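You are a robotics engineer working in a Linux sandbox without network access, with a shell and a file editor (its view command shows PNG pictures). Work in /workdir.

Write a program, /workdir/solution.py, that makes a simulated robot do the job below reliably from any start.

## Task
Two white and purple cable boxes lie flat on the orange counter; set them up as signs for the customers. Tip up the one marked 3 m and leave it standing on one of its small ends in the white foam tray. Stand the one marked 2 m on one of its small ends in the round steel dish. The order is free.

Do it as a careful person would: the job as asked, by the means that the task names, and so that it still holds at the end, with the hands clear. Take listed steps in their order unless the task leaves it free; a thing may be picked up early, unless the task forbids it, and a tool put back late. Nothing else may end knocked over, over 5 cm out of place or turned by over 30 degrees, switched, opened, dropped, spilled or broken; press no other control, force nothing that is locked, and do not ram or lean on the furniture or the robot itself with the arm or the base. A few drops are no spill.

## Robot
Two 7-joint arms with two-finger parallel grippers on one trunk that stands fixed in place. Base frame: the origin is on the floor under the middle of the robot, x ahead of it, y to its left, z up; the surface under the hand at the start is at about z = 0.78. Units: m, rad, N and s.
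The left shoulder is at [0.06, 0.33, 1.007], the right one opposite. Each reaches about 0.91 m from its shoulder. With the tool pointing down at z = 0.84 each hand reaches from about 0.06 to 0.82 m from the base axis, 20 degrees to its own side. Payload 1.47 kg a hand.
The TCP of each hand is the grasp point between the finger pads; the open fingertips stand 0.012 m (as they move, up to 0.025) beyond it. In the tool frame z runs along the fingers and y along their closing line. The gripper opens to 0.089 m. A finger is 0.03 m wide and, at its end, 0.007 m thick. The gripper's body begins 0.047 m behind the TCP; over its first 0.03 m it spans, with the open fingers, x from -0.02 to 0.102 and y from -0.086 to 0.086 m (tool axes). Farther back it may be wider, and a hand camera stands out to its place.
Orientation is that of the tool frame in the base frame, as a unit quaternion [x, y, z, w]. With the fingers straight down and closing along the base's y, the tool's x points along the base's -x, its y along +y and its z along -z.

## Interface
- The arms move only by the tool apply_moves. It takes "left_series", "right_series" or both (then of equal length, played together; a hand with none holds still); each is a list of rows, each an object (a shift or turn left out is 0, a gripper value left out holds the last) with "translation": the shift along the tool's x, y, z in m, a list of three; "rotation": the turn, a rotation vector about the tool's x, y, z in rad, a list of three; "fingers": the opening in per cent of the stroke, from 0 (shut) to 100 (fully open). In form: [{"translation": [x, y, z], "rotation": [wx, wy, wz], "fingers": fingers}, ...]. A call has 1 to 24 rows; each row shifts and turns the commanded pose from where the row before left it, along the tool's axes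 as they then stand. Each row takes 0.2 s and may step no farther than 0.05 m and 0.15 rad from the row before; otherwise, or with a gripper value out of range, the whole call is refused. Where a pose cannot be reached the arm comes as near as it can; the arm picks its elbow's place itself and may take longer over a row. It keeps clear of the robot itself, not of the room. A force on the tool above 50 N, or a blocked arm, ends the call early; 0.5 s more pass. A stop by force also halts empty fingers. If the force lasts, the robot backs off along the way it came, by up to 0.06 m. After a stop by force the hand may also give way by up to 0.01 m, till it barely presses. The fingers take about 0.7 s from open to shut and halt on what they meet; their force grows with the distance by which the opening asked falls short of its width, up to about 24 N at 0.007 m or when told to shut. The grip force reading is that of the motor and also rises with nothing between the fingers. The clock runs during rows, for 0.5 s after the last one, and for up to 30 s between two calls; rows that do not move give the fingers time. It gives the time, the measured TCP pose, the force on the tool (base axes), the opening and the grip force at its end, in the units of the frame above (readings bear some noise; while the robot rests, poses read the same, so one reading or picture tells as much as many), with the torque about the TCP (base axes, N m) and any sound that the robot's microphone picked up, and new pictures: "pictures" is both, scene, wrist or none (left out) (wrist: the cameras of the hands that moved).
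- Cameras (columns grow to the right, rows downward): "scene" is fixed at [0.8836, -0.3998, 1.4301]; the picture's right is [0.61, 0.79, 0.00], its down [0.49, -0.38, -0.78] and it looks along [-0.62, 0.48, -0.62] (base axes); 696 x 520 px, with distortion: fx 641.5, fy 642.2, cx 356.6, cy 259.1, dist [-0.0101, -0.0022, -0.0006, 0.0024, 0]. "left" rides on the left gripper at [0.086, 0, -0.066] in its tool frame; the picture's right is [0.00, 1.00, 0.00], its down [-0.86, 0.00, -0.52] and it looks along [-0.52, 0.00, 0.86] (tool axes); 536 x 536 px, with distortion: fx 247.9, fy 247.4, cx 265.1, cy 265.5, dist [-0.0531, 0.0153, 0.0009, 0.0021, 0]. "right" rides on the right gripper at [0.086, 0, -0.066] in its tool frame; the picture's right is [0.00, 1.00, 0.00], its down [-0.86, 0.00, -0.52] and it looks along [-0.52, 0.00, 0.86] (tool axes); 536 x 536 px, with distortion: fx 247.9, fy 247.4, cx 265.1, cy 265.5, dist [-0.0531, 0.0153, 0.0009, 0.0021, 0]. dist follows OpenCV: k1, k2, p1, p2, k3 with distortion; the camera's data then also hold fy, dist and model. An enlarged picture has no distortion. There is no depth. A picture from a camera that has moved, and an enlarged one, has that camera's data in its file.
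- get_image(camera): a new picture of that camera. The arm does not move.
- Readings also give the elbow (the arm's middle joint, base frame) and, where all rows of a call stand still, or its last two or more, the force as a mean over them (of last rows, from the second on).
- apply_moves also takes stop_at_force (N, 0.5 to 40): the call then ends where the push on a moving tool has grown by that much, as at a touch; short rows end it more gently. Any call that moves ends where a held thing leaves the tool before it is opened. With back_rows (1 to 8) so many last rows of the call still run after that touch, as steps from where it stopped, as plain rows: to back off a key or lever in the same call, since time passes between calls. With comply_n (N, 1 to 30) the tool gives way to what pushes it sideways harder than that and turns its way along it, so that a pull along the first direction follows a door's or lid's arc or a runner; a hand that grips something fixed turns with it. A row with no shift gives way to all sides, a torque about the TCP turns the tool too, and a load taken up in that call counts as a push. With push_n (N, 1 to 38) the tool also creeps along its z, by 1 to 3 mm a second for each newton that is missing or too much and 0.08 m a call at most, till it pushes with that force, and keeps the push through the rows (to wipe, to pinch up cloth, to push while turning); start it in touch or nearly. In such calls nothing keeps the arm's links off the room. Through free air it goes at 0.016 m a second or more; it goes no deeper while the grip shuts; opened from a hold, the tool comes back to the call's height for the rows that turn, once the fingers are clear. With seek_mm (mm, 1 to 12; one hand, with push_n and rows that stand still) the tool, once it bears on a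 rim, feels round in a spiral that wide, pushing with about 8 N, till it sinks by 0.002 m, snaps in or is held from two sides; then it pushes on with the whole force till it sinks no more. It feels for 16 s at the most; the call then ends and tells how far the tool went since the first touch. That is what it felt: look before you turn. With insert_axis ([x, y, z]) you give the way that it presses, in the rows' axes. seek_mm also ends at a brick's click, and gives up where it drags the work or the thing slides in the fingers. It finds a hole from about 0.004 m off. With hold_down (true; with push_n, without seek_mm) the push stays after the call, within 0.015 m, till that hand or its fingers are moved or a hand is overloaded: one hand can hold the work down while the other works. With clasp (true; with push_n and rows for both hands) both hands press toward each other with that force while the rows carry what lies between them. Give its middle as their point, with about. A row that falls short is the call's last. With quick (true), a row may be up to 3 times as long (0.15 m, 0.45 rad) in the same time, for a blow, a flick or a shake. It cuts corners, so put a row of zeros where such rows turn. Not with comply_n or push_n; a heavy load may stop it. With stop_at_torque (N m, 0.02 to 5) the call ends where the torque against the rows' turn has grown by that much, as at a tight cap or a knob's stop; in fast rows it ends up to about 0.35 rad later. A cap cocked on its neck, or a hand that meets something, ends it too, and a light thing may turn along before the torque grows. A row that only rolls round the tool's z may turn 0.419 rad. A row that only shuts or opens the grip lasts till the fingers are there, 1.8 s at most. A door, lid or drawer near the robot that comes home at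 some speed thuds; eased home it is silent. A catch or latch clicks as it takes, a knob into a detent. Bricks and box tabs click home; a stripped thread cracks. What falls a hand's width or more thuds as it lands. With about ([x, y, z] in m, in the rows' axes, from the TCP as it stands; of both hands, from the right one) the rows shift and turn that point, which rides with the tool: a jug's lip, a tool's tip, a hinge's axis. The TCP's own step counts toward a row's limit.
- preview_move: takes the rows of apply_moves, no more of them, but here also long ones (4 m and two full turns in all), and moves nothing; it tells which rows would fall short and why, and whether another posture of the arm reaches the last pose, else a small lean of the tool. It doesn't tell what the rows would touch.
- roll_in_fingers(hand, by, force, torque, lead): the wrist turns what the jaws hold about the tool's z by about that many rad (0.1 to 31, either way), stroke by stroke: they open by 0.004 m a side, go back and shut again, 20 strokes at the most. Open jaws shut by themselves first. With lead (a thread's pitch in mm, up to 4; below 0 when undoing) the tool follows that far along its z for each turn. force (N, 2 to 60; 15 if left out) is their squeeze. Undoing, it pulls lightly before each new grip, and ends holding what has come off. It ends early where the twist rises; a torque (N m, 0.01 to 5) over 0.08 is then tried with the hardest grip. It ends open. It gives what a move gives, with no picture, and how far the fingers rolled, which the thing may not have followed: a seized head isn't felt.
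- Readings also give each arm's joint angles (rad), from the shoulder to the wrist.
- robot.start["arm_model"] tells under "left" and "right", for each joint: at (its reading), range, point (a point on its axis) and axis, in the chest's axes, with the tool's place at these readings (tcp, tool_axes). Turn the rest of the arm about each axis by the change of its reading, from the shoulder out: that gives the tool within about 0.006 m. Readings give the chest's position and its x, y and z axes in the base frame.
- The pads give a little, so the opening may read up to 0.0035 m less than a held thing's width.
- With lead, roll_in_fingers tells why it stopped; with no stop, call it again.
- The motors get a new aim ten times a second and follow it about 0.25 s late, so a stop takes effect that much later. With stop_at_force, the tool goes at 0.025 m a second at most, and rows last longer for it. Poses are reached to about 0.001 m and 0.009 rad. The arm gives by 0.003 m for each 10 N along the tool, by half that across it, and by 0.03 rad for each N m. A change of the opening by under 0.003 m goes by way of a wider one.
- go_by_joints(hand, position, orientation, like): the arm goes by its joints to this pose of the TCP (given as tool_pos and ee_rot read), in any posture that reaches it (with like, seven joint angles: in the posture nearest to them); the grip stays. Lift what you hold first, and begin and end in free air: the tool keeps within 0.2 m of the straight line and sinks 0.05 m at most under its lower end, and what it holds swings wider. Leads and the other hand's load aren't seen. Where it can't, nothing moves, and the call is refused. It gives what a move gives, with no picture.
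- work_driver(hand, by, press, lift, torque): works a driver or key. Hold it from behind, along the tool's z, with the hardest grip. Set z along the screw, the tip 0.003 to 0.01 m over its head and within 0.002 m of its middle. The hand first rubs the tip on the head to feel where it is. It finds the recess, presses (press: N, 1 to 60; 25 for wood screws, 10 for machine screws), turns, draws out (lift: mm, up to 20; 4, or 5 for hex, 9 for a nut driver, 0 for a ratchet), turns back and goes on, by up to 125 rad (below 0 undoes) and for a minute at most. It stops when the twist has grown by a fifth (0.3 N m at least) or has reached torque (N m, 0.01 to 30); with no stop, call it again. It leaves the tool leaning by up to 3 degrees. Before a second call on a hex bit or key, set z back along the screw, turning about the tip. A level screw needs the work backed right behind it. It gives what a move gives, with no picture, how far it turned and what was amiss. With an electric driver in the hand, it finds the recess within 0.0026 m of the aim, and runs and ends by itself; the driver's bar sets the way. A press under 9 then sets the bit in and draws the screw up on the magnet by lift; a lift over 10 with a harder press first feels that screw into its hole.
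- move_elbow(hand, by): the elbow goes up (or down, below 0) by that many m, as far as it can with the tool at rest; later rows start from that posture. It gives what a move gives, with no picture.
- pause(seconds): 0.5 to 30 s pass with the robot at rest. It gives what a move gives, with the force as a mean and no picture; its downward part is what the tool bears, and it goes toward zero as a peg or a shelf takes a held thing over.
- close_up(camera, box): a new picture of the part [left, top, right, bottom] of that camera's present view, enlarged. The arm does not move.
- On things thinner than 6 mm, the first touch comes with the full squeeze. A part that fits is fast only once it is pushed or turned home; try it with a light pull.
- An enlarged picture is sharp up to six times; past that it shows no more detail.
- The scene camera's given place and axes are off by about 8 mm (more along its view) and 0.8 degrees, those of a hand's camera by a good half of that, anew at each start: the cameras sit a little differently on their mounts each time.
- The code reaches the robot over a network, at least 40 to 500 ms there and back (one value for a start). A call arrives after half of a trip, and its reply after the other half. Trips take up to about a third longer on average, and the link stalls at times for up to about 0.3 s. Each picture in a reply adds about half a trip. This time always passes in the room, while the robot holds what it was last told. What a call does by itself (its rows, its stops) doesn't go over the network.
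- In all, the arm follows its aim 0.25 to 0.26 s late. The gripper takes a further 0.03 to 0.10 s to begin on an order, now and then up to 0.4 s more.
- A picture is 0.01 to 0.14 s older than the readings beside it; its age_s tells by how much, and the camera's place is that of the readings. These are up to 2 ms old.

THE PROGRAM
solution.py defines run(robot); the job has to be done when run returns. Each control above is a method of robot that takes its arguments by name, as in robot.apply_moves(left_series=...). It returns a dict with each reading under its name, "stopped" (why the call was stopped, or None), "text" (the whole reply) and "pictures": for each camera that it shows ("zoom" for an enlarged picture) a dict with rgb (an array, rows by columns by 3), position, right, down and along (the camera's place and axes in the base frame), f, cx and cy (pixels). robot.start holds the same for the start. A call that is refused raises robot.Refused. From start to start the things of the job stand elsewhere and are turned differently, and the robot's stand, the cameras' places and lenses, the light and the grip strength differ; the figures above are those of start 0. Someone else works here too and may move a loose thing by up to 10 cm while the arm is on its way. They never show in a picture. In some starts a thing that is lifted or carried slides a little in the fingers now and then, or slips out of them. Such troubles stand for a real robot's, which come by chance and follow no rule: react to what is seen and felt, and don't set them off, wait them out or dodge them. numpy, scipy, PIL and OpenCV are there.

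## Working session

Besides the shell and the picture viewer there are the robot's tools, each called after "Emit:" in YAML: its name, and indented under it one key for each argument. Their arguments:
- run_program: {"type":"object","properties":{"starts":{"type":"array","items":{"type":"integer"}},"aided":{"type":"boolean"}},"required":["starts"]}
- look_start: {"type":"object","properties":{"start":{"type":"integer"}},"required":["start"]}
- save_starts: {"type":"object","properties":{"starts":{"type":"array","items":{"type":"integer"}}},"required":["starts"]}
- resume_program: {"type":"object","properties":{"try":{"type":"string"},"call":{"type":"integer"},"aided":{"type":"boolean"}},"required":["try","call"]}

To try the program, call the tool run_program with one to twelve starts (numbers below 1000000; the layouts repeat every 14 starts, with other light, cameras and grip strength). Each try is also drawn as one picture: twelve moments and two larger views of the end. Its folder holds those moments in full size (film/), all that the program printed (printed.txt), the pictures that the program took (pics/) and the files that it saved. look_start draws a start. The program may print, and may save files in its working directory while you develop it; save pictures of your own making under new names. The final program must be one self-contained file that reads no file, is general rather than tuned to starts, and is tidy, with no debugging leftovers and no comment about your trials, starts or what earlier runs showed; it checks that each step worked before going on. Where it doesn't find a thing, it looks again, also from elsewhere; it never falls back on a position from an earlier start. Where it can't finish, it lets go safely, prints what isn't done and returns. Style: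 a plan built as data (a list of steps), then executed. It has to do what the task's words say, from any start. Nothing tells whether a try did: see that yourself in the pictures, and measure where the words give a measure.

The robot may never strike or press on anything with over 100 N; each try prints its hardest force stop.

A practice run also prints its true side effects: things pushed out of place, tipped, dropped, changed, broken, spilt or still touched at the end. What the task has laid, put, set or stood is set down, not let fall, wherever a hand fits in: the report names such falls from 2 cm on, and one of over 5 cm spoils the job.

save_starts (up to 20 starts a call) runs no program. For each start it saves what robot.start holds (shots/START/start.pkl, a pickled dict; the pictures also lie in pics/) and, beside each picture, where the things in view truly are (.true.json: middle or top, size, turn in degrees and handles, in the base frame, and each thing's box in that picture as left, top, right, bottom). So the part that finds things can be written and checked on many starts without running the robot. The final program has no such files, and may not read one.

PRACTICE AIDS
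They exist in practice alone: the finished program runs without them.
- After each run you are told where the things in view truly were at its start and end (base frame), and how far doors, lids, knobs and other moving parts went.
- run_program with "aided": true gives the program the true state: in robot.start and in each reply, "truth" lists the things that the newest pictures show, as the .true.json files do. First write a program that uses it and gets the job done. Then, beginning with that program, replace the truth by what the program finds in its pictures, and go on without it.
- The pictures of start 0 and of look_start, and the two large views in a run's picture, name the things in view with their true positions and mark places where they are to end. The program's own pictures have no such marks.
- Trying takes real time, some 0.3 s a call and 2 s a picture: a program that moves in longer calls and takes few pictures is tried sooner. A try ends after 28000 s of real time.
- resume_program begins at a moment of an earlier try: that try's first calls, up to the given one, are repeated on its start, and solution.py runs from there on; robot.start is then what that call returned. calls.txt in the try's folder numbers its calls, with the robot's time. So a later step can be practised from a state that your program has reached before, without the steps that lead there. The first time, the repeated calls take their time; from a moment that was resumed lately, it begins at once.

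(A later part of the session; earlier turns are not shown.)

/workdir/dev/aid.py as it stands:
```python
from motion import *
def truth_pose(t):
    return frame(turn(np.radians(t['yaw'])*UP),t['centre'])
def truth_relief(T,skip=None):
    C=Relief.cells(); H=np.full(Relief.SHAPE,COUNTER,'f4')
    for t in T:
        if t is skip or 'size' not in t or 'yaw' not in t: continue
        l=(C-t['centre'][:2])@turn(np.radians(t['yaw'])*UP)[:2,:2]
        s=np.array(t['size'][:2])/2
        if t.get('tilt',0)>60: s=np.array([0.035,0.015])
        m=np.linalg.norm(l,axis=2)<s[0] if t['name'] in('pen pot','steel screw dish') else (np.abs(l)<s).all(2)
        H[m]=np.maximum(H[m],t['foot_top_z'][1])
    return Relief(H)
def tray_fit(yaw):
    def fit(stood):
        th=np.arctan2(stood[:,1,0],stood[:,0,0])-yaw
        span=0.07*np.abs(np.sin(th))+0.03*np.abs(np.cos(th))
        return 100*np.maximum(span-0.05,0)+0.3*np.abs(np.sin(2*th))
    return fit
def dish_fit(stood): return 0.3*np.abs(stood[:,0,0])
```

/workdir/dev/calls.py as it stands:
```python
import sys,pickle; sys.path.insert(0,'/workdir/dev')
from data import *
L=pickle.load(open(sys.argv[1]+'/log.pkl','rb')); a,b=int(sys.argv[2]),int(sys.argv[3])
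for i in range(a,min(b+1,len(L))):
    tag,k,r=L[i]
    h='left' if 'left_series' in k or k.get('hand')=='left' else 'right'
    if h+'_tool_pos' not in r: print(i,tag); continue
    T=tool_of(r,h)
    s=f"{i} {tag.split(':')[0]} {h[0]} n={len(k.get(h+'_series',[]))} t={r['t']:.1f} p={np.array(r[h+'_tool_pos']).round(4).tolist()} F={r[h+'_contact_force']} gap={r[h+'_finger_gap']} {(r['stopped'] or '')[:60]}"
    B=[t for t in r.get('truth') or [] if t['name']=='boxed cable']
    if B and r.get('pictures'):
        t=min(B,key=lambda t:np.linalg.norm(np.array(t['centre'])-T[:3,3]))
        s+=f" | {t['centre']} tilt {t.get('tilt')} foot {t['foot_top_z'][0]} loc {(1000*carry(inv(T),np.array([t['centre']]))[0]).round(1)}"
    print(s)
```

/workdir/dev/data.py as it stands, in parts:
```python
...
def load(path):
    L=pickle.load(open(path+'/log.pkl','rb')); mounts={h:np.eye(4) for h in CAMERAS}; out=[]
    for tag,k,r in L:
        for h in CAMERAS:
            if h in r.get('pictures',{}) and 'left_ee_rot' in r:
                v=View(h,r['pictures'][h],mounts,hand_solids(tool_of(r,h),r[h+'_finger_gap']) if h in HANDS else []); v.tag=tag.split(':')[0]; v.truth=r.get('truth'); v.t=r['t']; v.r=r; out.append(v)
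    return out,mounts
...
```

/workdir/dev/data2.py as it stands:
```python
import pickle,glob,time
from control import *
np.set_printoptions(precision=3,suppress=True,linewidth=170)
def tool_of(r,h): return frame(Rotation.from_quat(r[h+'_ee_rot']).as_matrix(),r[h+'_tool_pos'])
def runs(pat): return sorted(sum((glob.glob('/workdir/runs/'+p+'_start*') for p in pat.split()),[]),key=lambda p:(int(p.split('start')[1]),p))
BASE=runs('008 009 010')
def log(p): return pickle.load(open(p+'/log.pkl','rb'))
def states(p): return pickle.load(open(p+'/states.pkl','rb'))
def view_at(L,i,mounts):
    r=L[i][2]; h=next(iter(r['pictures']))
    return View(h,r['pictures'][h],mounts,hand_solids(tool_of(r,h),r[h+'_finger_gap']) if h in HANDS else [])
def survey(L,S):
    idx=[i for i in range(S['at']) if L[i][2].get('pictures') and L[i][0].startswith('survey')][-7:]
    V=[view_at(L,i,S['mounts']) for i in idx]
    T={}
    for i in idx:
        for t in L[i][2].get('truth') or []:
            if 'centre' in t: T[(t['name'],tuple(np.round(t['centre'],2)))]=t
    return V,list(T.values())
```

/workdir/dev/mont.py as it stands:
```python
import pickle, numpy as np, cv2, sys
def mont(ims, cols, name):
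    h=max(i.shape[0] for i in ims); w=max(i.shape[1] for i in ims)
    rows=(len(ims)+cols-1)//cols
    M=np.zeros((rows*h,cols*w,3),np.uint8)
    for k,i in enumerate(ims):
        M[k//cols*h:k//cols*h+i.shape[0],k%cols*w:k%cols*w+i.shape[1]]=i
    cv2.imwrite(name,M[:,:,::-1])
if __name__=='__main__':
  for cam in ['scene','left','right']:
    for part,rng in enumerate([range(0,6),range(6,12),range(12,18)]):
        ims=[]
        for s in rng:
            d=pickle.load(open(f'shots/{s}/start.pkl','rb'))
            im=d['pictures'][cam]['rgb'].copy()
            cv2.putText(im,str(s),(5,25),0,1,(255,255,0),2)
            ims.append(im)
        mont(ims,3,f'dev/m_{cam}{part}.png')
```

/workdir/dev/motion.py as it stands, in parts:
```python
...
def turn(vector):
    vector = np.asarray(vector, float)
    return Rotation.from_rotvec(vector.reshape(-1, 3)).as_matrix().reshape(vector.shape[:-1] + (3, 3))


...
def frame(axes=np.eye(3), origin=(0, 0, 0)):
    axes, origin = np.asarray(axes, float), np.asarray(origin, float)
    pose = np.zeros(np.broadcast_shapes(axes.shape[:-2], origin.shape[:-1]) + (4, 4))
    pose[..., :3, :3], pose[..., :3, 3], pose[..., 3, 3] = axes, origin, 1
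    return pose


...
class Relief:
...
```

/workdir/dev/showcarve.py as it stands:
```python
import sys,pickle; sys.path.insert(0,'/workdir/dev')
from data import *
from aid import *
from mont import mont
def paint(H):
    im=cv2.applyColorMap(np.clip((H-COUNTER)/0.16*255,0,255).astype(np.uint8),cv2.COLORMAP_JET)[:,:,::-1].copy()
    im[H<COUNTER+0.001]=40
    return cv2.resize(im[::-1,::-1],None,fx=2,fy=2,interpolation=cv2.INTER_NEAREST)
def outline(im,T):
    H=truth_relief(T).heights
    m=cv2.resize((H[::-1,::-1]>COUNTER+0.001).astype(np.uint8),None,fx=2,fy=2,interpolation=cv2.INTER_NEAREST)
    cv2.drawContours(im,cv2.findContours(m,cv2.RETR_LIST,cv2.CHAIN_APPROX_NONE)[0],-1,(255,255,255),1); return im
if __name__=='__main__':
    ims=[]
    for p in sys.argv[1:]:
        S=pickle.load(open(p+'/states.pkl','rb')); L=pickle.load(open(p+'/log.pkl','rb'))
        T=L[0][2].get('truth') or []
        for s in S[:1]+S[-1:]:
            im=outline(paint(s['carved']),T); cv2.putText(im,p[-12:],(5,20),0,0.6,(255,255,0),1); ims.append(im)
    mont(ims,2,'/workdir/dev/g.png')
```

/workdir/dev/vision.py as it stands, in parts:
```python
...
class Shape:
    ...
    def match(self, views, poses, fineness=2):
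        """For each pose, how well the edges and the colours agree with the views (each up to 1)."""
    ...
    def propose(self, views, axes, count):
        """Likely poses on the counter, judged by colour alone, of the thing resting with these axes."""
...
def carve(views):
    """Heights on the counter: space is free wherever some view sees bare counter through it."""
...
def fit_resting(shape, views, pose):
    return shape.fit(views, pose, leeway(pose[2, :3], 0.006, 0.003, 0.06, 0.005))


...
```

Emit:
run_program:
  starts: [4,9,7,12,1,18]
  aided: true

```text
start 4: the program ran to its end; ended at 476 s after 185 calls; force stops 0; side effects: none; picture: runs/013_start4/film.png
truly, at the start (base frame, m): boxed cable middle [0.426, -0.237, 0.795], turned -155.0 degrees; foam screen tray middle [0.66, 0.15, 0.787], turned 84.0 degrees; boxed cable middle [0.44, -0.003, 0.795], turned -88.0 degrees; steel screw dish middle [0.411, 0.342, 0.792], turned 169.0 degrees; phone middle [0.665, -0.065, 0.784], turned 162.0 degrees; boxed screen guard middle [0.632, -0.345, 0.795], turned -173.0 degrees
truly, at the end (base frame, m): boxed cable middle [0.659, 0.152, 0.854], turned -96.0 degrees; foam screen tray middle [0.659, 0.15, 0.787], turned 84.0 degrees; boxed cable middle [0.412, 0.344, 0.859], turned 12.0 degrees; steel screw dish middle [0.412, 0.343, 0.792], turned 169.0 degrees; new phone screen middle [0.44, 0.6, 0.781], turned 90.0 degrees
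truly, parts that move: tweezers spring leg turns from 0 (shut) to 3 (open) degrees: -0 at the start, -0 to -0 on the way, -0 at the end; glue remover rod turns from 0 (shut) to 360 (open) degrees: 0 at the start, 0 to 0 on the way, 0 at the end; glue remover power button slides from 0 (shut) to 2 (open) mm: -0 at the start, -0 to -0 on the way, -0 at the end
!! take_hold 3 Setback('the box is no longer where it was')
## dropped hover 3 [([0.659, 0.146, 0.854], 90, -98.0), ([0.44, -0.003, 0.795], 0, -88.0)]
!! tip_up 3 Setback('injected drop')
## dropped over 2 [([0.659, 0.152, 0.854], 90, -96.0), ([0.438, 0.06, 0.851], 112, 27.0)]
!! tip_up 2 Setback('injected drop')
Both boxes stand in their places.

start 9: the program ran to its end; ended at 1750 s after 590 calls; force stops 0; side effects: none; picture: runs/013_start9/film.png
truly, at the start (base frame, m): boxed cable middle [0.423, 0.031, 0.795], turned -148.0 degrees; foam screen tray middle [0.66, 0.15, 0.787], turned 84.0 degrees; boxed cable middle [0.498, -0.177, 0.795], turned 31.0 degrees; steel screw dish middle [0.358, 0.338, 0.792], turned 80.0 degrees; pen pot middle [0.65, 0.33, 0.829], turned 90.0 degrees; phone middle [0.665, -0.065, 0.784], turned 162.0 degrees; opening pick middle [0.748, 0.26, 0.78], turned 110.0 degrees; opening pick middle [0.757, 0.219, 0.78], turned -120.0 degrees
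truly, at the end (base frame, m): boxed cable middle [0.438, 0.043, 0.795], turned -90.0 degrees; foam screen tray middle [0.659, 0.149, 0.787], turned 84.0 degrees; boxed cable middle [0.359, 0.342, 0.86], turned 150.0 degrees; steel screw dish middle [0.358, 0.34, 0.792], turned 79.0 degrees; new phone screen middle [0.44, 0.6, 0.781], turned 90.0 degrees
truly, parts that move: tweezers spring leg turns from 0 (shut) to 3 (open) degrees: -0 at the start, -0 to -0 on the way, -0 at the end; glue remover rod turns from 0 (shut) to 360 (open) degrees: 0 at the start, 0 to 0 on the way, 0 at the end
## dropped over 3 [([0.466, 0.051, 0.85], 115, -94.0), ([0.498, -0.177, 0.795], 0, 31.0)]
!! tip_up 3 Setback('injected drop')
!! set_down 3 Setback("the box in the hand can't be made out")
!! set_down 3 Setback("the box in the hand can't be made out")
!! tip_up 3 Setback("the box in the hand can't be made out")
## dropped upright 2 []
!! tip_up 2 Setback('injected drop')
!! set_down 3 Setback("the box in the hand can't be made out")
!! set_down 3 Setback("the box in the hand can't be made out")
!! set_down 3 Setback("the box in the hand can't be made out")
!! tip_up 3 Setback("the box in the hand can't be made out")
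!! set_down 3 Setback("the box in the hand can't be made out")
!! tip_up 3 Setback("the box in the hand can't be made out")
!! set_down 3 Setback("the box in the hand can't be made out")
!! set_down 3 Setback("the box in the hand can't be made out")
!! tip_up 3 Setback("the box in the hand can't be made out")
Not done: the 3 m box doesn't stand in the white foam tray.

start 7: the program ran to its end; ended at 1116 s after 411 calls; force stops 0; side effects: none; picture: runs/013_start7/film.png
truly, at the start (base frame, m): boxed cable middle [0.393, -0.278, 0.795], turned -124.0 degrees; foam screen tray middle [0.61, 0.05, 0.787], turned 84.0 degrees; boxed cable middle [0.479, -0.089, 0.795], turned -156.0 degrees; steel screw dish middle [0.363, 0.173, 0.792], turned 53.0 degrees; phone middle [0.615, -0.165, 0.784], turned 162.0 degrees; boxed screen guard middle [0.582, -0.445, 0.795], turned -173.0 degrees; phone middle [0.575, -0.45, 0.784], turned 176.0 degrees; pen pot middle [0.6, 0.23, 0.829], turned 90.0 degrees; stretched pink rubber band middle [0.69, -0.38, 0.787]; rubber-banded phone middle [0.706, -0.386, 0.787], turned -21.0 degrees; stretched green rubber band middle [0.702, -0.398, 0.788]; stretched green rubber band middle [0.722, -0.346, 0.787]; pink rubber band middle [0.727, -0.287, 0.781]; stretched pink rubber band middle [0.682, -0.45, 0.789]; green rubber band middle [0.734, -0.276, 0.784]; orange rubber band middle [0.737, -0.245, 0.781]
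truly, at the end (base frame, m): boxed cable middle [0.611, 0.049, 0.854], turned -96.0 degrees; foam screen tray middle [0.61, 0.049, 0.787], turned 84.0 degrees; boxed cable middle [0.366, 0.184, 0.86], turned 43.0 degrees; steel screw dish middle [0.366, 0.184, 0.792], turned 49.0 degrees; new phone screen middle [0.39, 0.5, 0.781], turned 90.0 degrees
truly, parts that move: UV lamp start button slides from 0 (shut) to 2 (open) mm: -0 at the start, -0 to -0 on the way, -0 at the end; tweezers spring leg turns from 0 (shut) to 3 (open) degrees: -0 at the start, -0 to -0 on the way, -0 at the end; glue remover rod turns from 0 (shut) to 360 (open) degrees: 0 at the start, 0 to 0 on the way, 0 at the end
## dropped rim 3 [([0.599, 0.024, 0.854], 90, -102.0), ([0.479, -0.089, 0.795], 0, -156.0)]
!! tip_up 3 Setback('injected drop')
## dropped hover 2 [([0.611, 0.049, 0.854], 90, -96.0), ([0.363, 0.174, 0.859], 91, 50.0)]
!! tip_up 2 Setback('injected drop')
!! take_hold 2 Setback("the fingers didn't get the box")
!! take_hold 2 Setback("the fingers didn't get the box")
!! take_hold 2 Setback("the fingers didn't get the box")
!! take_hold 2 Setback("the fingers didn't get the box")
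!! take_hold 2 Setback("the fingers didn't get the box")
!! take_hold 2 Setback("the fingers didn't get the box")
!! take_hold 2 Setback("the fingers didn't get the box")
!! take_hold 2 Setback("the fingers didn't get the box")
!! take_hold 2 Setback("the fingers didn't get the box")
Both boxes stand in their places.

start 12: the program ran to its end; ended at 1222 s after 468 calls; force stops 0; side effects: none; picture: runs/013_start12/film.png
truly, at the start (base frame, m): boxed cable middle [0.377, -0.176, 0.795], turned 65.0 degrees; foam screen tray middle [0.667, 0.129, 0.787], turned 87.0 degrees; boxed cable middle [0.4, 0.0, 0.795], turned 90.0 degrees; steel screw dish middle [0.418, 0.115, 0.792], turned -172.0 degrees; pen pot middle [0.65, 0.28, 0.829], turned 90.0 degrees; opening pick middle [0.748, 0.21, 0.78], turned 110.0 degrees; opening pick middle [0.757, 0.169, 0.78], turned -120.0 degrees; phone middle [0.665, -0.115, 0.784], turned 162.0 degrees; alcohol bottle cap middle [0.84, 0.214, 0.898], turned -110.0 degrees
truly, at the end (base frame, m): boxed cable middle [0.668, 0.126, 0.854], turned -78.0 degrees; foam screen tray middle [0.669, 0.127, 0.787], turned 87.0 degrees; boxed cable middle [0.444, 0.033, 0.806], turned 133.0 degrees; steel screw dish middle [0.414, 0.117, 0.792], turned -172.0 degrees
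truly, parts that move: tweezers spring leg turns from 0 (shut) to 3 (open) degrees: -0 at the start, -0 to -0 on the way, -0 at the end; glue remover rod turns from 0 (shut) to 360 (open) degrees: 0 at the start, 0 to 0 on the way, 0 at the end
!! take_hold 3 Setback('the box is no longer where it was')
## dropped hover 3 [([0.666, 0.128, 0.854], 90, -78.0), ([0.4, 0.0, 0.795], 0, 90.0)]
!! tip_up 3 Setback('injected drop')
!! take_hold 3 Setback("the fingers didn't get the box")
!! take_hold 3 Setback("the fingers didn't get the box")
## dropped over 2 [([0.666, 0.128, 0.854], 90, -78.0), ([0.408, 0.029, 0.85], 114, 137.0)]
!! tip_up 2 Setback('injected drop')
!! set_down 2 Setback("the box in the hand can't be made out")
!! set_down 2 Setback("the box in the hand can't be made out")
!! set_down 2 Setback("the box in the hand can't be made out")
!! take_hold 3 Setback("the fingers didn't get the box")
!! take_hold 3 Setback("the fingers didn't get the box")
!! take_hold 3 Setback("the fingers didn't get the box")
!! take_hold 3 Setback("the fingers didn't get the box")
!! set_down 2 Setback("the box in the hand can't be made out")
!! set_down 2 Setback("the box in the hand can't be made out")
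Not done: the 3 m box doesn't stand in the white foam tray.
Not done: the 2 m box doesn't stand in the round steel dish.

start 1: the program ran to its end; ended at 1153 s after 389 calls; force stops 0; side effects: none; picture: runs/013_start1/film.png
truly, at the start (base frame, m): boxed cable middle [0.532, -0.089, 0.795], turned -20.0 degrees; foam screen tray middle [0.66, 0.15, 0.787], turned 84.0 degrees; boxed cable middle [0.373, -0.161, 0.795], turned 65.0 degrees; steel screw dish middle [0.462, 0.382, 0.792], turned 175.0 degrees; pen pot middle [0.65, 0.33, 0.829], turned 90.0 degrees; opening pick middle [0.748, 0.26, 0.78], turned 110.0 degrees; new phone screen middle [0.44, 0.6, 0.781], turned 90.0 degrees; opening pick middle [0.757, 0.219, 0.78], turned -120.0 degrees; alcohol bottle cap middle [0.84, 0.264, 0.898], turned -110.0 degrees; phone middle [0.665, -0.065, 0.784], turned 162.0 degrees; alcohol bottle middle [0.84, 0.264, 0.841], turned -110.0 degrees; UV lamp start button middle [0.742, 0.595, 0.888], slid to -0.0 (shut 0.0, open 0.002)
truly, at the end (base frame, m): boxed cable middle [0.662, 0.149, 0.854], turned 84.0 degrees; foam screen tray middle [0.661, 0.149, 0.787], turned 84.0 degrees; boxed cable middle [0.463, 0.381, 0.86], turned -12.0 degrees; steel screw dish middle [0.463, 0.383, 0.792], turned 175.0 degrees; new phone screen middle [0.44, 0.6, 0.781], turned 90.0 degrees
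truly, parts that move: UV lamp start button slides from 0 (shut) to 2 (open) mm: -0 at the start, -0 to -0 on the way, -0 at the end; tweezers spring leg turns from 0 (shut) to 3 (open) degrees: -0 at the start, -0 to -0 on the way, -0 at the end; glue remover rod turns from 0 (shut) to 360 (open) degrees: 0 at the start, 0 to 0 on the way, 0 at the end; glue remover power button slides from 0 (shut) to 2 (open) mm: -0 at the start, -0 to -0 on the way, -0 at the end
## dropped over 3 [([0.547, -0.045, 0.849], 117, -93.0), ([0.373, -0.161, 0.795], 0, 65.0)]
!! tip_up 3 Setback('injected drop')
!! set_down 3 Setback("the box in the hand can't be made out")
!! clear_hands None Refused('it found no way there; nothing moved')
!! set_down 3 Setback("the box in the hand can't be made out")
!! set_down 3 Setback("the box in the hand can't be made out")
## dropped upright 2 [([0.529, -0.046, 0.795], 180, -96.0), ([0.402, 0.003, 0.85], 90, 33.0)]
!! tip_up 2 Setback('injected drop')
!! plan_way 2 Setback("the box or the round steel dish wasn't found")
!! plan_way 2 Setback("the box or the round steel dish wasn't found")
!! plan_way 2 Setback("the box or the round steel dish wasn't found")
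!! set_down 3 Setback("the box in the hand can't be made out")
!! plan_way 2 Setback("the box or the round steel dish wasn't found")
Both boxes stand in their places.

start 18: the program ran to its end; ended at 979 s after 290 calls; force stops 0; side effects: stock cable on the floor; picture: runs/013_start18/film.png
truly, at the start (base frame, m): boxed cable middle [0.426, -0.237, 0.795], turned -155.0 degrees; foam screen tray middle [0.66, 0.15, 0.787], turned 84.0 degrees; boxed cable middle [0.44, -0.003, 0.795], turned -88.0 degrees; steel screw dish middle [0.411, 0.342, 0.792], turned 169.0 degrees; phone middle [0.665, -0.065, 0.784], turned 162.0 degrees
truly, at the end (base frame, m): boxed cable middle [0.659, 0.15, 0.854], turned -96.0 degrees; foam screen tray middle [0.66, 0.15, 0.787], turned 84.0 degrees; steel screw dish middle [0.411, 0.342, 0.792], turned 169.0 degrees; new phone screen middle [0.44, 0.6, 0.781], turned 90.0 degrees
truly, parts that move: tweezers spring leg turns from 0 (shut) to 3 (open) degrees: -0 at the start, -0 to -0 on the way, -0 at the end; glue remover rod turns from 0 (shut) to 360 (open) degrees: 0 at the start, 0 to 0 on the way, 0 at the end; glue remover power button slides from 0 (shut) to 2 (open) mm: -0 at the start, -0 to -0 on the way, -0 at the end; UV lamp start button slides from 0 (shut) to 2 (open) mm: -0 at the start, -0 to -0 on the way, -0 at the end
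## dropped upright 3 [([0.473, -0.156, 0.85], 90, -95.0), ([0.44, -0.003, 0.795], 0, -88.0)]
!! tip_up 3 Setback('injected drop')
## dropped rim 2 [([0.659, 0.15, 0.854], 90, -96.0), ([0.429, 0.329, 0.874], 88, 4.0)]
!! tip_up 2 Setback('injected drop')
!! plan_way 2 Setback("the box or the round steel dish wasn't found")
!! plan_way 2 Setback("the box or the round steel dish wasn't found")
!! plan_way 2 Setback("the box or the round steel dish wasn't found")
!! plan_way 2 Setback("the box or the round steel dish wasn't found")
!! plan_way 2 Setback("the box or the round steel dish wasn't found")
!! plan_way 2 Setback("the box or the round steel dish wasn't found")
!! plan_way 2 Setback("the box or the round steel dish wasn't found")
!! plan_way 2 Setback("the box or the round steel dish wasn't found")
!! plan_way 2 Setback("the box or the round steel dish wasn't found")
!! plan_way 2 Setback("the box or the round steel dish wasn't found")
!! plan_way 2 Setback("the box or the round steel dish wasn't found")
!! plan_way 2 Setback("the box or the round steel dish wasn't found")
Not done: the 2 m box doesn't stand in the round steel dish.
```

```bash
cd /workdir; sed -n '/dropped over 3/,$p' runs/013_start9/out.txt | grep -v "^-- \(confirm\|plan\|let\)" | head -30; echo ....; sed -n '/dropped hover 2/,$p' runs/013_start7/out.txt | grep -v "^-- \(confirm\|plan\|let\)" | head -20; echo ....;  sed -n '/dropped upright 2/,$p' runs/013_start1/out.txt | grep -v "^-- \(confirm\|plan\|let\)" | head -14; grep -B8 -A3 "Refused" runs/013_start1/out.txt
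```

```text
## dropped over 3 [([0.466, 0.051, 0.85], 115, -94.0), ([0.498, -0.177, 0.795], 0, 31.0)]
!! tip_up 3 Setback('injected drop')
-- tip_up 3 calls 28-39 t=89.5 cpu=2.2
-- clear_hands None calls 40-41 t=96.1 cpu=0.0
-- survey None calls 42-56 t=127.2 cpu=40.3
   box 3 [0.4344, 0.0513, 0.7941] -91.2 180.0
   box 2 [0.4987, -0.1768, 0.7947] 31.0 0.2
   holder white foam tray [0.6608, 0.1507, 0.7876] -96.1 0.1
   holder round steel dish [0.3575, 0.339, 0.7895] 16.0 0.1
   TRUE [0.434, 0.051, 0.795] -91.0 180 [0.78, 0.81]
   TRUE [0.498, -0.177, 0.795] 31.0 0 [0.78, 0.81]
-- reach_over 3 calls 57-58 t=162.7 cpu=0.0
   way left cost 4.09 end 1.0 tcp [0.0, 0.003, -0.01] lean 26 of 934 rank [0]
      fit call 60 size 0.14 match [0.87 0.93] moved 2.1 [0.4349, 0.0512, 0.7961] -91.2 179.9
      fit call 62 size 0.14 match [0.86 0.93] moved 1.7 [0.4348, 0.0512, 0.7958] -91.2 179.8
      fit call 65 size 0.14 match [0.79 0.88] moved 2.3 [0.4355, 0.049, 0.7956] -90.9 179.8
-- take_hold 3 calls 59-65 t=174.2 cpu=0.8
      fit call 67 size 0.14 match [0.78 0.87] moved 0.5 [0.4347, 0.0501, 0.8262] -90.9 179.9
      fit call 69 size 0.14 match [0.72 0.88] moved 1.5 [0.5463, 0.1018, 0.8691] 176.6 135.6
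      fit call 71 size 0.14 match [0.56 0.78] moved 0.6 [0.6633, 0.1507, 0.8882] 84.0 90.3
-- tip_up 3 calls 66-71 t=187.9 cpu=1.9
      fit call 71 size 0.09 match [0.76 0.87] moved 11.5 [0.6714, 0.1494, 0.7834] -95.5 0.1
      fit call 73 size 0.14 match [0.37 0.96] moved 17.8 [0.6628, 0.1516, 0.8362] 84.1 90.4
      fit call 74 size 0.14 match [0.45 0.78] moved 2.8 [0.6622, 0.1519, 0.8567] 84.1 89.3
!! set_down 3 Setback("the box in the hand can't be made out")
-- set_down 3 calls 72-74 t=195.2 cpu=1.5
-- clear_hands None calls 75-81 t=219.6 cpu=0.1
-- survey None calls 82-96 t=250.6 cpu=35.9
   box 3 [0.4374, 0.0504, 0.7942] -90.6 179.9
   box 2 [0.4986, -0.1767, 0.7949] 31.1 0.3
....
## dropped hover 2 [([0.611, 0.049, 0.854], 90, -96.0), ([0.363, 0.174, 0.859], 91, 50.0)]
!! tip_up 2 Setback('injected drop')
-- tip_up 2 calls 99-106 t=254.3 cpu=2.2
-- clear_hands None calls 107-108 t=262.8 cpu=0.0
-- survey None calls 109-123 t=293.3 cpu=11.6
   box 3 [0.611, 0.0498, 0.8539] -95.6 90.0
   box 2 [0.3622, 0.1742, 0.8587] 50.3 90.3
   holder white foam tray [0.6107, 0.051, 0.7884] -95.9 0.2
   holder round steel dish [0.3624, 0.174, 0.7901] -32.0 0.2
   TRUE [0.611, 0.049, 0.854] -96.0 90 [0.784, 0.924]
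   TRUE [0.363, 0.174, 0.859] 50.0 91 [0.788, 0.929]
-- reach_over 2 calls 124-125 t=322.6 cpu=0.0
   way right cost 1.5 end 1.0 tcp [0.0, 0.003, 0.01] lean 42 of 2903 rank [0]
      fit call 127 size 0.14 match [0.67 0.87] moved 1.4 [0.3636, 0.174, 0.8582] 49.8 90.5
      fit call 129 size 0.14 match [0.7  0.84] moved 0.6 [0.363, 0.1737, 0.8586] 49.9 90.4
      fit call 132 size 0.14 match [0.46 0.79] moved 1.0 [0.364, 0.1741, 0.8588] 49.3 90.4
!! take_hold 2 Setback("the fingers didn't get the box")
-- take_hold 2 calls 126-132 t=332.5 cpu=0.7
-- clear_hands None calls 133-136 t=343.4 cpu=0.0
-- survey None calls 137-151 t=370.9 cpu=14.5
....
## dropped upright 2 [([0.529, -0.046, 0.795], 180, -96.0), ([0.402, 0.003, 0.85], 90, 33.0)]
!! tip_up 2 Setback('injected drop')
-- tip_up 2 calls 186-196 t=557.4 cpu=2.3
-- clear_hands None calls 197-198 t=563.2 cpu=0.0
-- survey None calls 199-213 t=593.0 cpu=30.0
   box 3 [0.5297, -0.0466, 0.7944] 84.4 179.9
   holder white foam tray [0.6621, 0.1491, 0.7878] -95.9 0.3
   holder round steel dish [0.462, 0.3837, 0.7894] 48.0 0.5
   TRUE [0.529, -0.046, 0.795] -96.0 180 [0.78, 0.81]
   TRUE [0.402, 0.003, 0.85] 33.0 90 [0.78, 0.92]
!! plan_way 2 Setback("the box or the round steel dish wasn't found")
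-- clear_hands None calls 214-213 t=593.0 cpu=0.0
-- survey None calls 214-228 t=654.4 cpu=27.6
   box 3 [0.5296, -0.0465, 0.7944] 84.5 179.9
      fit call 69 size 0.14 match [0.66 0.87] moved 1.0 [0.5965, 0.0534, 0.883] 174.3 135.5
      fit call 71 size 0.14 match [0.63 0.86] moved 2.6 [0.6619, 0.1509, 0.8904] -96.5 90.8
-- tip_up 3 calls 66-71 t=185.8 cpu=2.0
      fit call 71 size 0.09 match [0.77 0.96] moved 10.0 [0.6683, 0.1481, 0.7812] -95.4 0.3
      fit call 73 size 0.14 match [0.4  0.88] moved 20.9 [0.6628, 0.151, 0.8314] -96.5 90.5
      fit call 74 size 0.14 match [0.41 0.89] moved 20.8 [0.663, 0.1508, 0.8315] -96.4 91.2
!! set_down 3 Setback("the box in the hand can't be made out")
-- set_down 3 calls 72-74 t=193.0 cpu=1.5
!! clear_hands None Refused('it found no way there; nothing moved')
-- clear_hands None calls 75-80 t=212.7 cpu=0.1
-- clear_hands None calls 81-81 t=217.5 cpu=0.0
-- survey None calls 82-96 t=248.5 cpu=36.7
```

```bash
cd /workdir; python3 dev/calls.py runs/013_start1 72 81 | cut -c1-200; python3 - <<'EOF'
import sys,pickle; sys.path.insert(0,'/workdir/dev')
from mont import mont
import cv2
ims=[]
for p,idx in (('013_start9',(65,69,71,73)),('013_start7',(129,132)),('013_start1',(71,73))):
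    L=pickle.load(open(f'/workdir/runs/{p}/log.pkl','rb'))
    ims+=[cv2.resize(next(iter(L[i][2]['pictures'].values()))['rgb'],(400,400),interpolation=cv2.INTER_AREA) for i in idx]
ims+=[cv2.resize(next(iter(L[i][2]['pictures'].values()))['rgb'],(400,400),interpolation=cv2.INTER_AREA) for i in range(199,214) if L[i][2].get('pictures')]
mont(ims,4,'/workdir/dev/g.png')
EOF
```

```text
72 set_down l n=15 t=190.5 p=[0.6519, 0.1502, 0.8548] F=[0.8, 0.0, 0.4] gap=0.0701 stopped in row 15 (left hand): the force on the tool changed
73 set_down l n=1 t=191.4 p=[0.6518, 0.1501, 0.8548] F=[-0.1, 0.5, -0.4] gap=0.0701  | [0.661, 0.149, 0.854] tilt 90 foot 0.784 loc [-4.5 -0.1  8.1]
74 set_down l n=1 t=193.0 p=[0.6518, 0.15, 0.8548] F=[-0.3, 0.1, 0.6] gap=0.0701  | [0.661, 0.149, 0.854] tilt 90 foot 0.784 loc [-4.5  0.   8.1]
75 clear_hands l n=24 t=199.5 p=[0.5576, -0.0018, 0.8914] F=[-0.3, 0.2, 0.2] gap=0.0701 
76 clear_hands l n=6 t=201.5 p=[0.5276, -0.044, 0.8705] F=[-0.4, 0.7, 0.0] gap=0.0701 
77 clear_hands l n=17 t=205.6 p=[0.5272, -0.044, 0.8044] F=[-0.2, 0.8, -0.4] gap=0.0701 
78 clear_hands l n=1 t=206.7 p=[0.5272, -0.0436, 0.8038] F=[0.1, -0.3, -0.1] gap=0.0781 
79 clear_hands l n=1 t=207.8 p=[0.5272, -0.0437, 0.8039] F=[0.3, 0.3, 0.1] gap=0.089 
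80 clear_hands l n=21 t=212.7 p=[0.5261, -0.0449, 1.1] F=[0.5, 0.7, 1.2] gap=0.089 
81 clear_hands l n=0 t=217.5 p=[0.1999, 0.6601, 1.1504] F=[-0.1, 0.2, 0.7] gap=0.089 
```

View /workdir/dev/g.png

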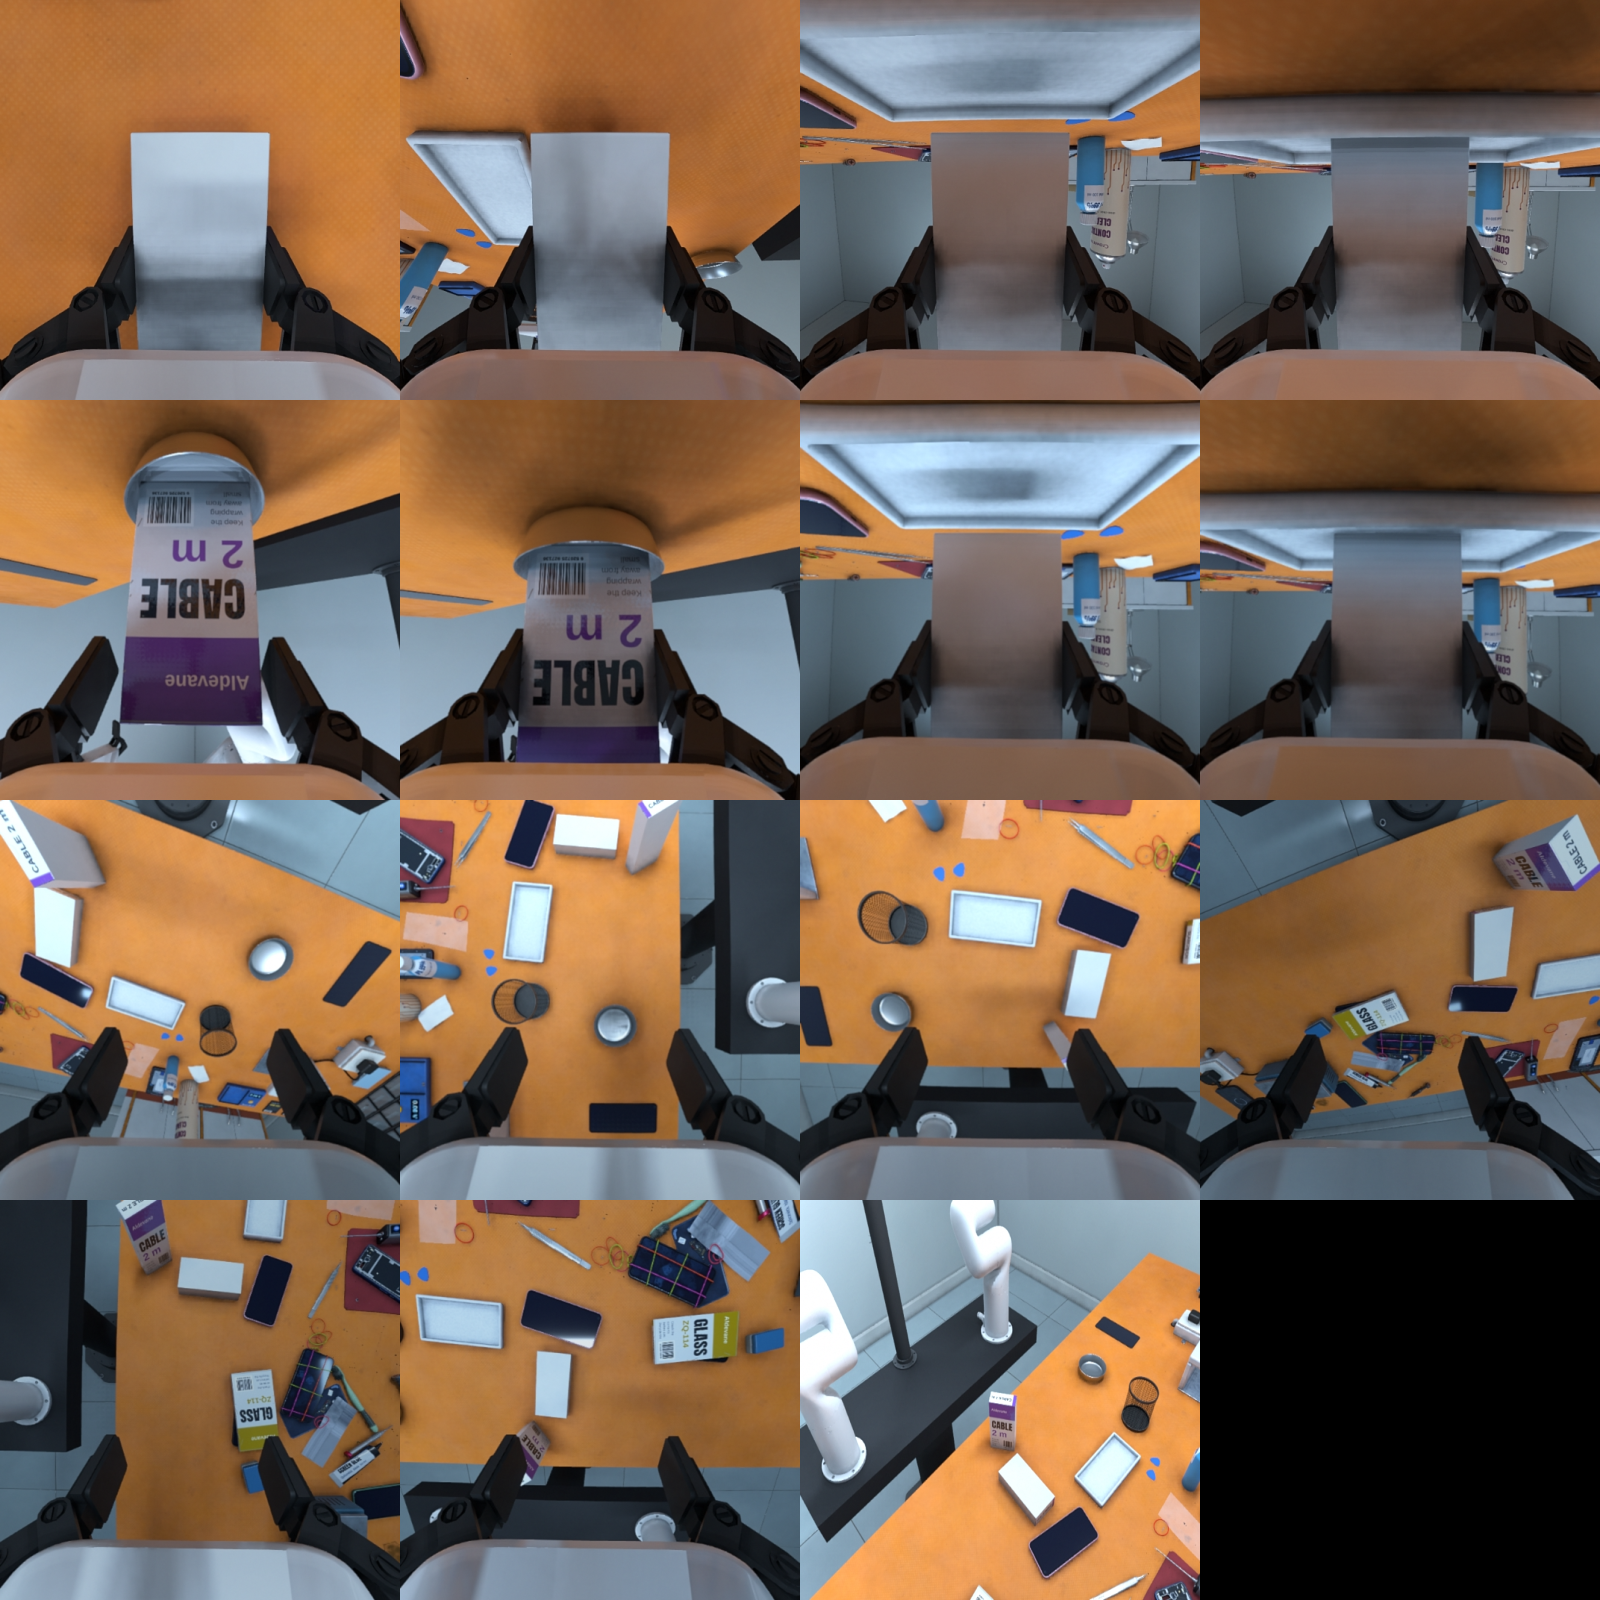

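```bash
cd /workdir/dev; cat > t17.py <<'EOF'
from data2 import *
def tpose(t):
    return frame(turn(np.radians(t['yaw'])*UP)@turn([np.radians(t['tilt']),0,0]),t['centre'])
n=0
for p in runs('013 012 010'):
    L=log(p); seen=set()
    for S in states(p):
        V,T=survey(L,S)
        for t in T:
            if t['name']=='boxed cable' and t['tilt']>30:
                key=tuple(np.round(t['centre'],2))
                if key in seen: continue
                seen.add(key)
                best=max((fit_resting(CABLE_BOX,V,tpose(t)@frame(turn(f))) for f in ([0,0,0],[0,np.pi,0],[0,0,np.pi],[np.pi,0,0])),key=lambda f:f[1].sum())
                print(p[-11:],t['centre'],t['tilt'],best[1].round(2),round(1000*np.linalg.norm(best[0][:3,3]-t['centre']),1),'found' if any(np.linalg.norm(b[:3,3]-t['centre'])<0.01 for b in S['boxes'].values()) else 'MISSED',flush=True)
EOF
timeout 550 python3 t17.py | awk '{print}' | sort -t'[' -k3 | cut -c1-90 | (head -22; echo ...; tail -3)
```

```text
013_start12 [0.445, 0.036, 0.807] 157 [0.34 0.87] 4.7 found
013_start12 [0.447, 0.035, 0.807] 157 [0.34 0.87] 4.9 found
013_start12 [0.445, 0.032, 0.806] 160 [0.37 0.89] 3.6 found
010_start12 [0.42, 0.116, 0.86] 90 [0.51 0.86] 1.5 found
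012_start10 [0.387, 0.266, 0.859] 90 [0.51 0.86] 1.7 found
013_start12 [0.666, 0.128, 0.854] 90 [0.52 0.87] 1.9 found
013_start12 [0.668, 0.125, 0.854] 90 [0.52 0.87] 2.0 found
/012_start2 [0.449, 0.269, 0.859] 89 [0.53 0.83] 0.7 found
012_start10 [0.694, 0.105, 0.854] 90 [0.53 0.83] 1.6 found
010_start10 [0.387, 0.269, 0.859] 91 [0.53 0.87] 1.2 found
010_start12 [0.668, 0.13, 0.854] 90 [0.54 0.88] 0.5 found
/013_start4 [0.412, 0.344, 0.859] 91 [0.54 0.88] 2.7 found
/013_start9 [0.359, 0.342, 0.86] 92 [0.55 0.82] 1.1 found
/010_start9 [0.36, 0.339, 0.859] 90 [0.55 0.82] 1.2 found
010_start11 [0.384, 0.295, 0.861] 90 [0.56 0.83] 1.6 found
012_start13 [0.452, 0.235, 0.86] 90 [0.57 0.85] 1.5 found
010_start13 [0.452, 0.232, 0.86] 91 [0.58 0.84] 2.6 found
/013_start4 [0.659, 0.146, 0.854] 90 [0.58 0.91] 1.5 found
/012_start3 [0.661, 0.104, 0.854] 90 [0.59 0.89] 0.7 found
/013_start1 [0.662, 0.149, 0.854] 90 [0.59 0.91] 1.6 found
010_start10 [0.696, 0.104, 0.854] 90 [0.59 0.92] 1.7 found
/012_start3 [0.389, 0.19, 0.859] 89 [0.6  0.85] 1.1 found
...
```

```bash
cd /workdir/dev; cat > t18.py <<'EOF'
from data2 import *
import sys
cases=[('013_start1',-5),('013_start18',-1),('013_start12',-1),('013_start9',-1),('013_start18',1),('013_start4',3),('010_start10',-1),('012_start2',-1)]
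for name,k in cases:
    p='/workdir/runs/'+name; L=log(p); SS=states(p)
    if name=='013_start1': k=[i for i,S in enumerate(SS) if '2' not in S['boxes']][0]
    S=SS[k]; V,T=survey(L,S); del L
    B=[t for t in T if t['name']=='boxed cable']; print(name,[(t['centre'],t['tilt']) for t in B])
    for rest in [(0,0,0),(0, 2, 0), (1, 0, 0), (-1, 0, 0), (0, 1, 0), (0, -1, 0)]:
        out=''
        for g in CABLE_BOX.propose(V,turn(np.array(rest)*np.pi/2),3):
            q,m=fit_resting(CABLE_BOX,V,g)
            d=min([np.linalg.norm(q[:3,3]-t['centre']) for t in B]+[9])
            out+=f"   {'T' if d<0.008 else 'near' if d<0.06 else 'F'} {m[0]:.2f}/{m[1]:.2f}"
        print('  ',rest,out,flush=True)
EOF
timeout 570 python3 t18.py
```

```text
013_start1 [([0.529, -0.046, 0.795], 180), ([0.402, 0.003, 0.85], 90)]
   (0, 0, 0)    T 0.69/0.66   F 0.20/0.42   F 0.16/0.28
   (0, 2, 0)    T 0.78/0.97   F 0.39/1.02   F 0.37/0.68
   (1, 0, 0)    F 0.09/0.53   F 0.08/0.58   F 0.17/0.62
   (-1, 0, 0)    F 0.12/0.58   F 0.16/0.46   F 0.09/0.38
   (0, 1, 0)    F 0.10/0.80   near 0.24/0.74   F 0.11/0.55
   (0, -1, 0)    near 0.24/0.76   F 0.13/0.76   F 0.08/0.46
013_start18 [([0.659, 0.15, 0.854], 90), ([0.001, 0.289, 0.043], 22)]
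   (0, 0, 0)    F 0.32/0.51   F 0.17/0.29   F 0.22/0.52
   (0, 2, 0)    F 0.34/0.83   F 0.36/0.94   F 0.08/0.57
   (1, 0, 0)    T 0.60/0.91   F 0.11/0.44   near 0.13/0.66
   (-1, 0, 0)    T 0.56/0.61   F 0.08/0.36   F 0.21/0.88
   (0, 1, 0)    near 0.25/0.79   F 0.10/0.67   F 0.07/0.84
   (0, -1, 0)    near 0.25/0.79   F 0.08/0.77   F 0.21/0.96
013_start12 [([0.668, 0.126, 0.854], 90), ([0.445, 0.032, 0.806], 160)]
   (0, 0, 0)    T 0.40/0.61   F 0.19/0.52   F 0.11/0.42
   (0, 2, 0)    near 0.49/0.89   near 0.33/0.93   F 0.32/0.78
   (1, 0, 0)    T 0.52/0.88   F 0.00/0.69   F 0.13/0.57
   (-1, 0, 0)    F 0.07/0.62   T 0.51/0.77   F 0.10/0.49
   (0, 1, 0)    T 0.17/0.78   F 0.03/0.81   near 0.21/0.83
   (0, -1, 0)    T 0.17/0.86   F 0.03/0.86   near 0.20/0.76
013_start9 []
   (0, 0, 0)    F 0.72/0.67   F 0.22/0.48   F 0.22/0.53
   (0, 2, 0)    F 0.80/0.96   F 0.40/1.02   F 0.36/0.72
   (1, 0, 0)    F 0.13/0.49   F 0.02/0.53   F 0.06/0.52
   (-1, 0, 0)    F 0.14/0.54   F 0.04/0.37   F 0.51/0.77
   (0, 1, 0)    F 0.15/0.77   F 0.21/0.68   F 0.07/0.54
   (0, -1, 0)    F 0.16/0.71   F 0.22/0.72   F 0.06/0.54
013_start18 [([0.473, -0.156, 0.85], 90), ([0.44, -0.003, 0.795], 0)]
   (0, 0, 0)    T 0.76/0.95   F 0.20/0.49   F 0.24/0.51
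   (0, 2, 0)    F 0.33/0.71   F 0.39/1.02   T 0.76/0.57
   (1, 0, 0)    T 0.69/0.88   F 0.11/0.56   F 0.06/0.58
   (-1, 0, 0)    T 0.66/0.73   F 0.12/0.59   F 0.04/0.42
   (0, 1, 0)    F 0.24/0.83   F 0.04/0.57   near 0.12/0.54
   (0, -1, 0)    F 0.24/0.76   F 0.03/0.55   near 0.12/0.56
013_start4 [([0.659, 0.152, 0.854], 90), ([0.44, -0.003, 0.795], 0)]
   (0, 0, 0)    T 0.79/0.94   F 0.19/0.48   F 0.16/0.21
   (0, 2, 0)    F 0.31/0.74   F 0.36/1.00   T 0.78/0.60
   (1, 0, 0)    T 0.59/0.92   F 0.13/0.56   F 0.14/0.58
   (-1, 0, 0)    T 0.56/0.70   F 0.10/0.46   near 0.13/0.59
   (0, 1, 0)    near 0.23/0.78   F 0.04/0.63   near 0.17/0.59
   (0, -1, 0)    near 0.23/0.82   F 0.03/0.54   near 0.17/0.59
010_start10 [([0.696, 0.104, 0.854], 90), ([0.387, 0.269, 0.859], 91)]
   (0, 0, 0)    F 0.35/0.42   F 0.11/0.54   F 0.16/0.40
   (0, 2, 0)    F 0.36/0.72   F 0.30/0.93   F 0.10/0.76
   (1, 0, 0)    T 0.58/0.92   T 0.52/0.86   F 0.11/0.52
   (-1, 0, 0)    T 0.51/0.72   near 0.12/0.87   F 0.10/0.41
   (0, 1, 0)    near 0.16/0.80   F -0.01/0.53   near 0.01/0.58
   (0, -1, 0)    near 0.16/0.71   F 0.01/0.52   F 0.17/0.39
012_start2 [([0.679, 0.132, 0.854], 90), ([0.449, 0.269, 0.859], 89)]
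   (0, 0, 0)    F 0.22/0.55   F 0.11/0.30   F 0.09/0.48
   (0, 2, 0)    F 0.37/0.74   F 0.33/0.99   F 0.28/0.65
   (1, 0, 0)    T 0.53/0.83   T 0.61/0.91   F 0.16/0.47
   (-1, 0, 0)    T 0.52/0.72   T 0.58/0.69   F 0.16/0.37
   (0, 1, 0)    near 0.22/0.74   F 0.08/0.56   F 0.16/0.41
   (0, -1, 0)    near 0.21/0.77   F 0.07/0.53   F 0.12/0.38
```

```bash
cd /workdir/dev; cat > t19.py <<'EOF'
from data2 import *
from showcarve import paint
from mont import mont
ims=[]
cases=[('013_start1',-5),('013_start18',1),('013_start12',-1),('010_start10',-1),('012_start2',-1),('013_start7',-1)]
for name,k in cases:
    p='/workdir/runs/'+name; L=log(p); SS=states(p)
    if name=='013_start1': k=[i for i,S in enumerate(SS) if '2' not in S['boxes']][0]
    S=SS[k]; V,T=survey(L,S); del L
    B=[t for t in T if t['name']=='boxed cable']; print(name,[(t['centre'],t['tilt']) for t in B])
    H=carve(V); ims.append(paint(H)[:350,60:650])
    n,_,stats,centres=cv2.connectedComponentsWithStats((H>COUNTER+0.13).astype(np.uint8))
    for c,st in zip(centres[1:],stats[1:]):
        if st[4]<20: continue
        xy=Relief.ORIGIN+c[::-1]*Relief.CELL
        axes=turn(np.radians(np.arange(0,360,12))[:,None]*UP)[:,None]@turn([[np.pi/2,0,0],[-np.pi/2,0,0]])
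        poses=frame(axes.reshape(-1,3,3),np.r_[xy,COUNTER+0.074])
        g=poses[(CABLE_BOX.match(V,poses,0).T@(3,1)).argmax()]
        q,m=fit_resting(CABLE_BOX,V,g)
        d=min([np.linalg.norm(q[:3,3]-t['centre']) for t in B]+[9])
        print('   ',xy.round(3),st[4],'T' if d<0.008 else 'F',m.round(2),round(d*1000,1),'up',q[2,1].round(2))
mont(ims,3,'/workdir/dev/g.png')
EOF
timeout 500 python3 t19.py
```

```text
013_start1 [([0.529, -0.046, 0.795], 180), ([0.402, 0.003, 0.85], 90)]
    [0.4 0. ] 168 T [0.65 0.9 ] 1.0 up 1.0
    [ 0.62 -0.3 ] 29 F [0.09 0.49] 281.4 up -1.0
    [0.64 0.31] 96 F [ 0.15 -0.03] 378.9 up 1.0
    [ 0.72 -0.3 ] 122 F [0.09 0.21] 336.9 up -1.0
013_start18 [([0.473, -0.156, 0.85], 90), ([0.44, -0.003, 0.795], 0)]
    [ 0.47 -0.16] 172 T [0.69 0.88] 0.4 up 1.0
    [0.64 0.32] 106 F [ 0.21 -0.01] 394.6 up 1.0
    [ 0.75 -0.32] 29 F [0.09 0.39] 322.5 up -1.0
013_start12 [([0.668, 0.126, 0.854], 90), ([0.445, 0.032, 0.806], 160)]
    [0.64 0.27] 123 F [0.13 0.05] 141.5 up -1.0
    [0.67 0.12] 215 T [0.52 0.88] 2.3 up 1.0
    [ 0.74 -0.35] 52 F [0.06 0.34] 494.1 up -1.0
010_start10 [([0.696, 0.104, 0.854], 90), ([0.387, 0.269, 0.859], 91)]
    [0.4  0.26] 140 T [0.52 0.86] 1.0 up 1.0
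    [0.65 0.32] 86 F [ 0.22 -0.05] 228.9 up 1.0
    [0.7  0.11] 266 T [0.58 0.92] 1.8 up 1.0
    [ 0.75 -0.32] 21 F [0.06 0.35] 438.1 up -1.0
012_start2 [([0.679, 0.132, 0.854], 90), ([0.449, 0.269, 0.859], 89)]
    [0.45 0.27] 201 T [0.53 0.83] 0.7 up 1.0
    [0.65 0.31] 58 F [ 0.13 -0.15] 185.8 up 1.0
    [0.68 0.13] 194 T [0.61 0.91] 1.9 up 1.0
    [ 0.75 -0.32] 21 F [0.06 0.39] 468.0 up -1.0
013_start7 [([0.611, 0.049, 0.854], 90), ([0.366, 0.184, 0.86], 90)]
    [0.37 0.19] 153 T [0.63 0.89] 0.8 up 1.0
    [0.6  0.21] 38 F [0.1  0.13] 164.4 up 1.0
    [0.61 0.05] 210 T [0.63 0.91] 0.9 up 1.0
    [ 0.7  -0.39] 267 F [0.02 0.39] 448.4 up -1.0
    [0.68 0.42] 50 F [0.17 0.75] 390.8 up 1.0
    [0.78 0.17] 22 F [0.24 0.35] 230.4 up 1.0
```

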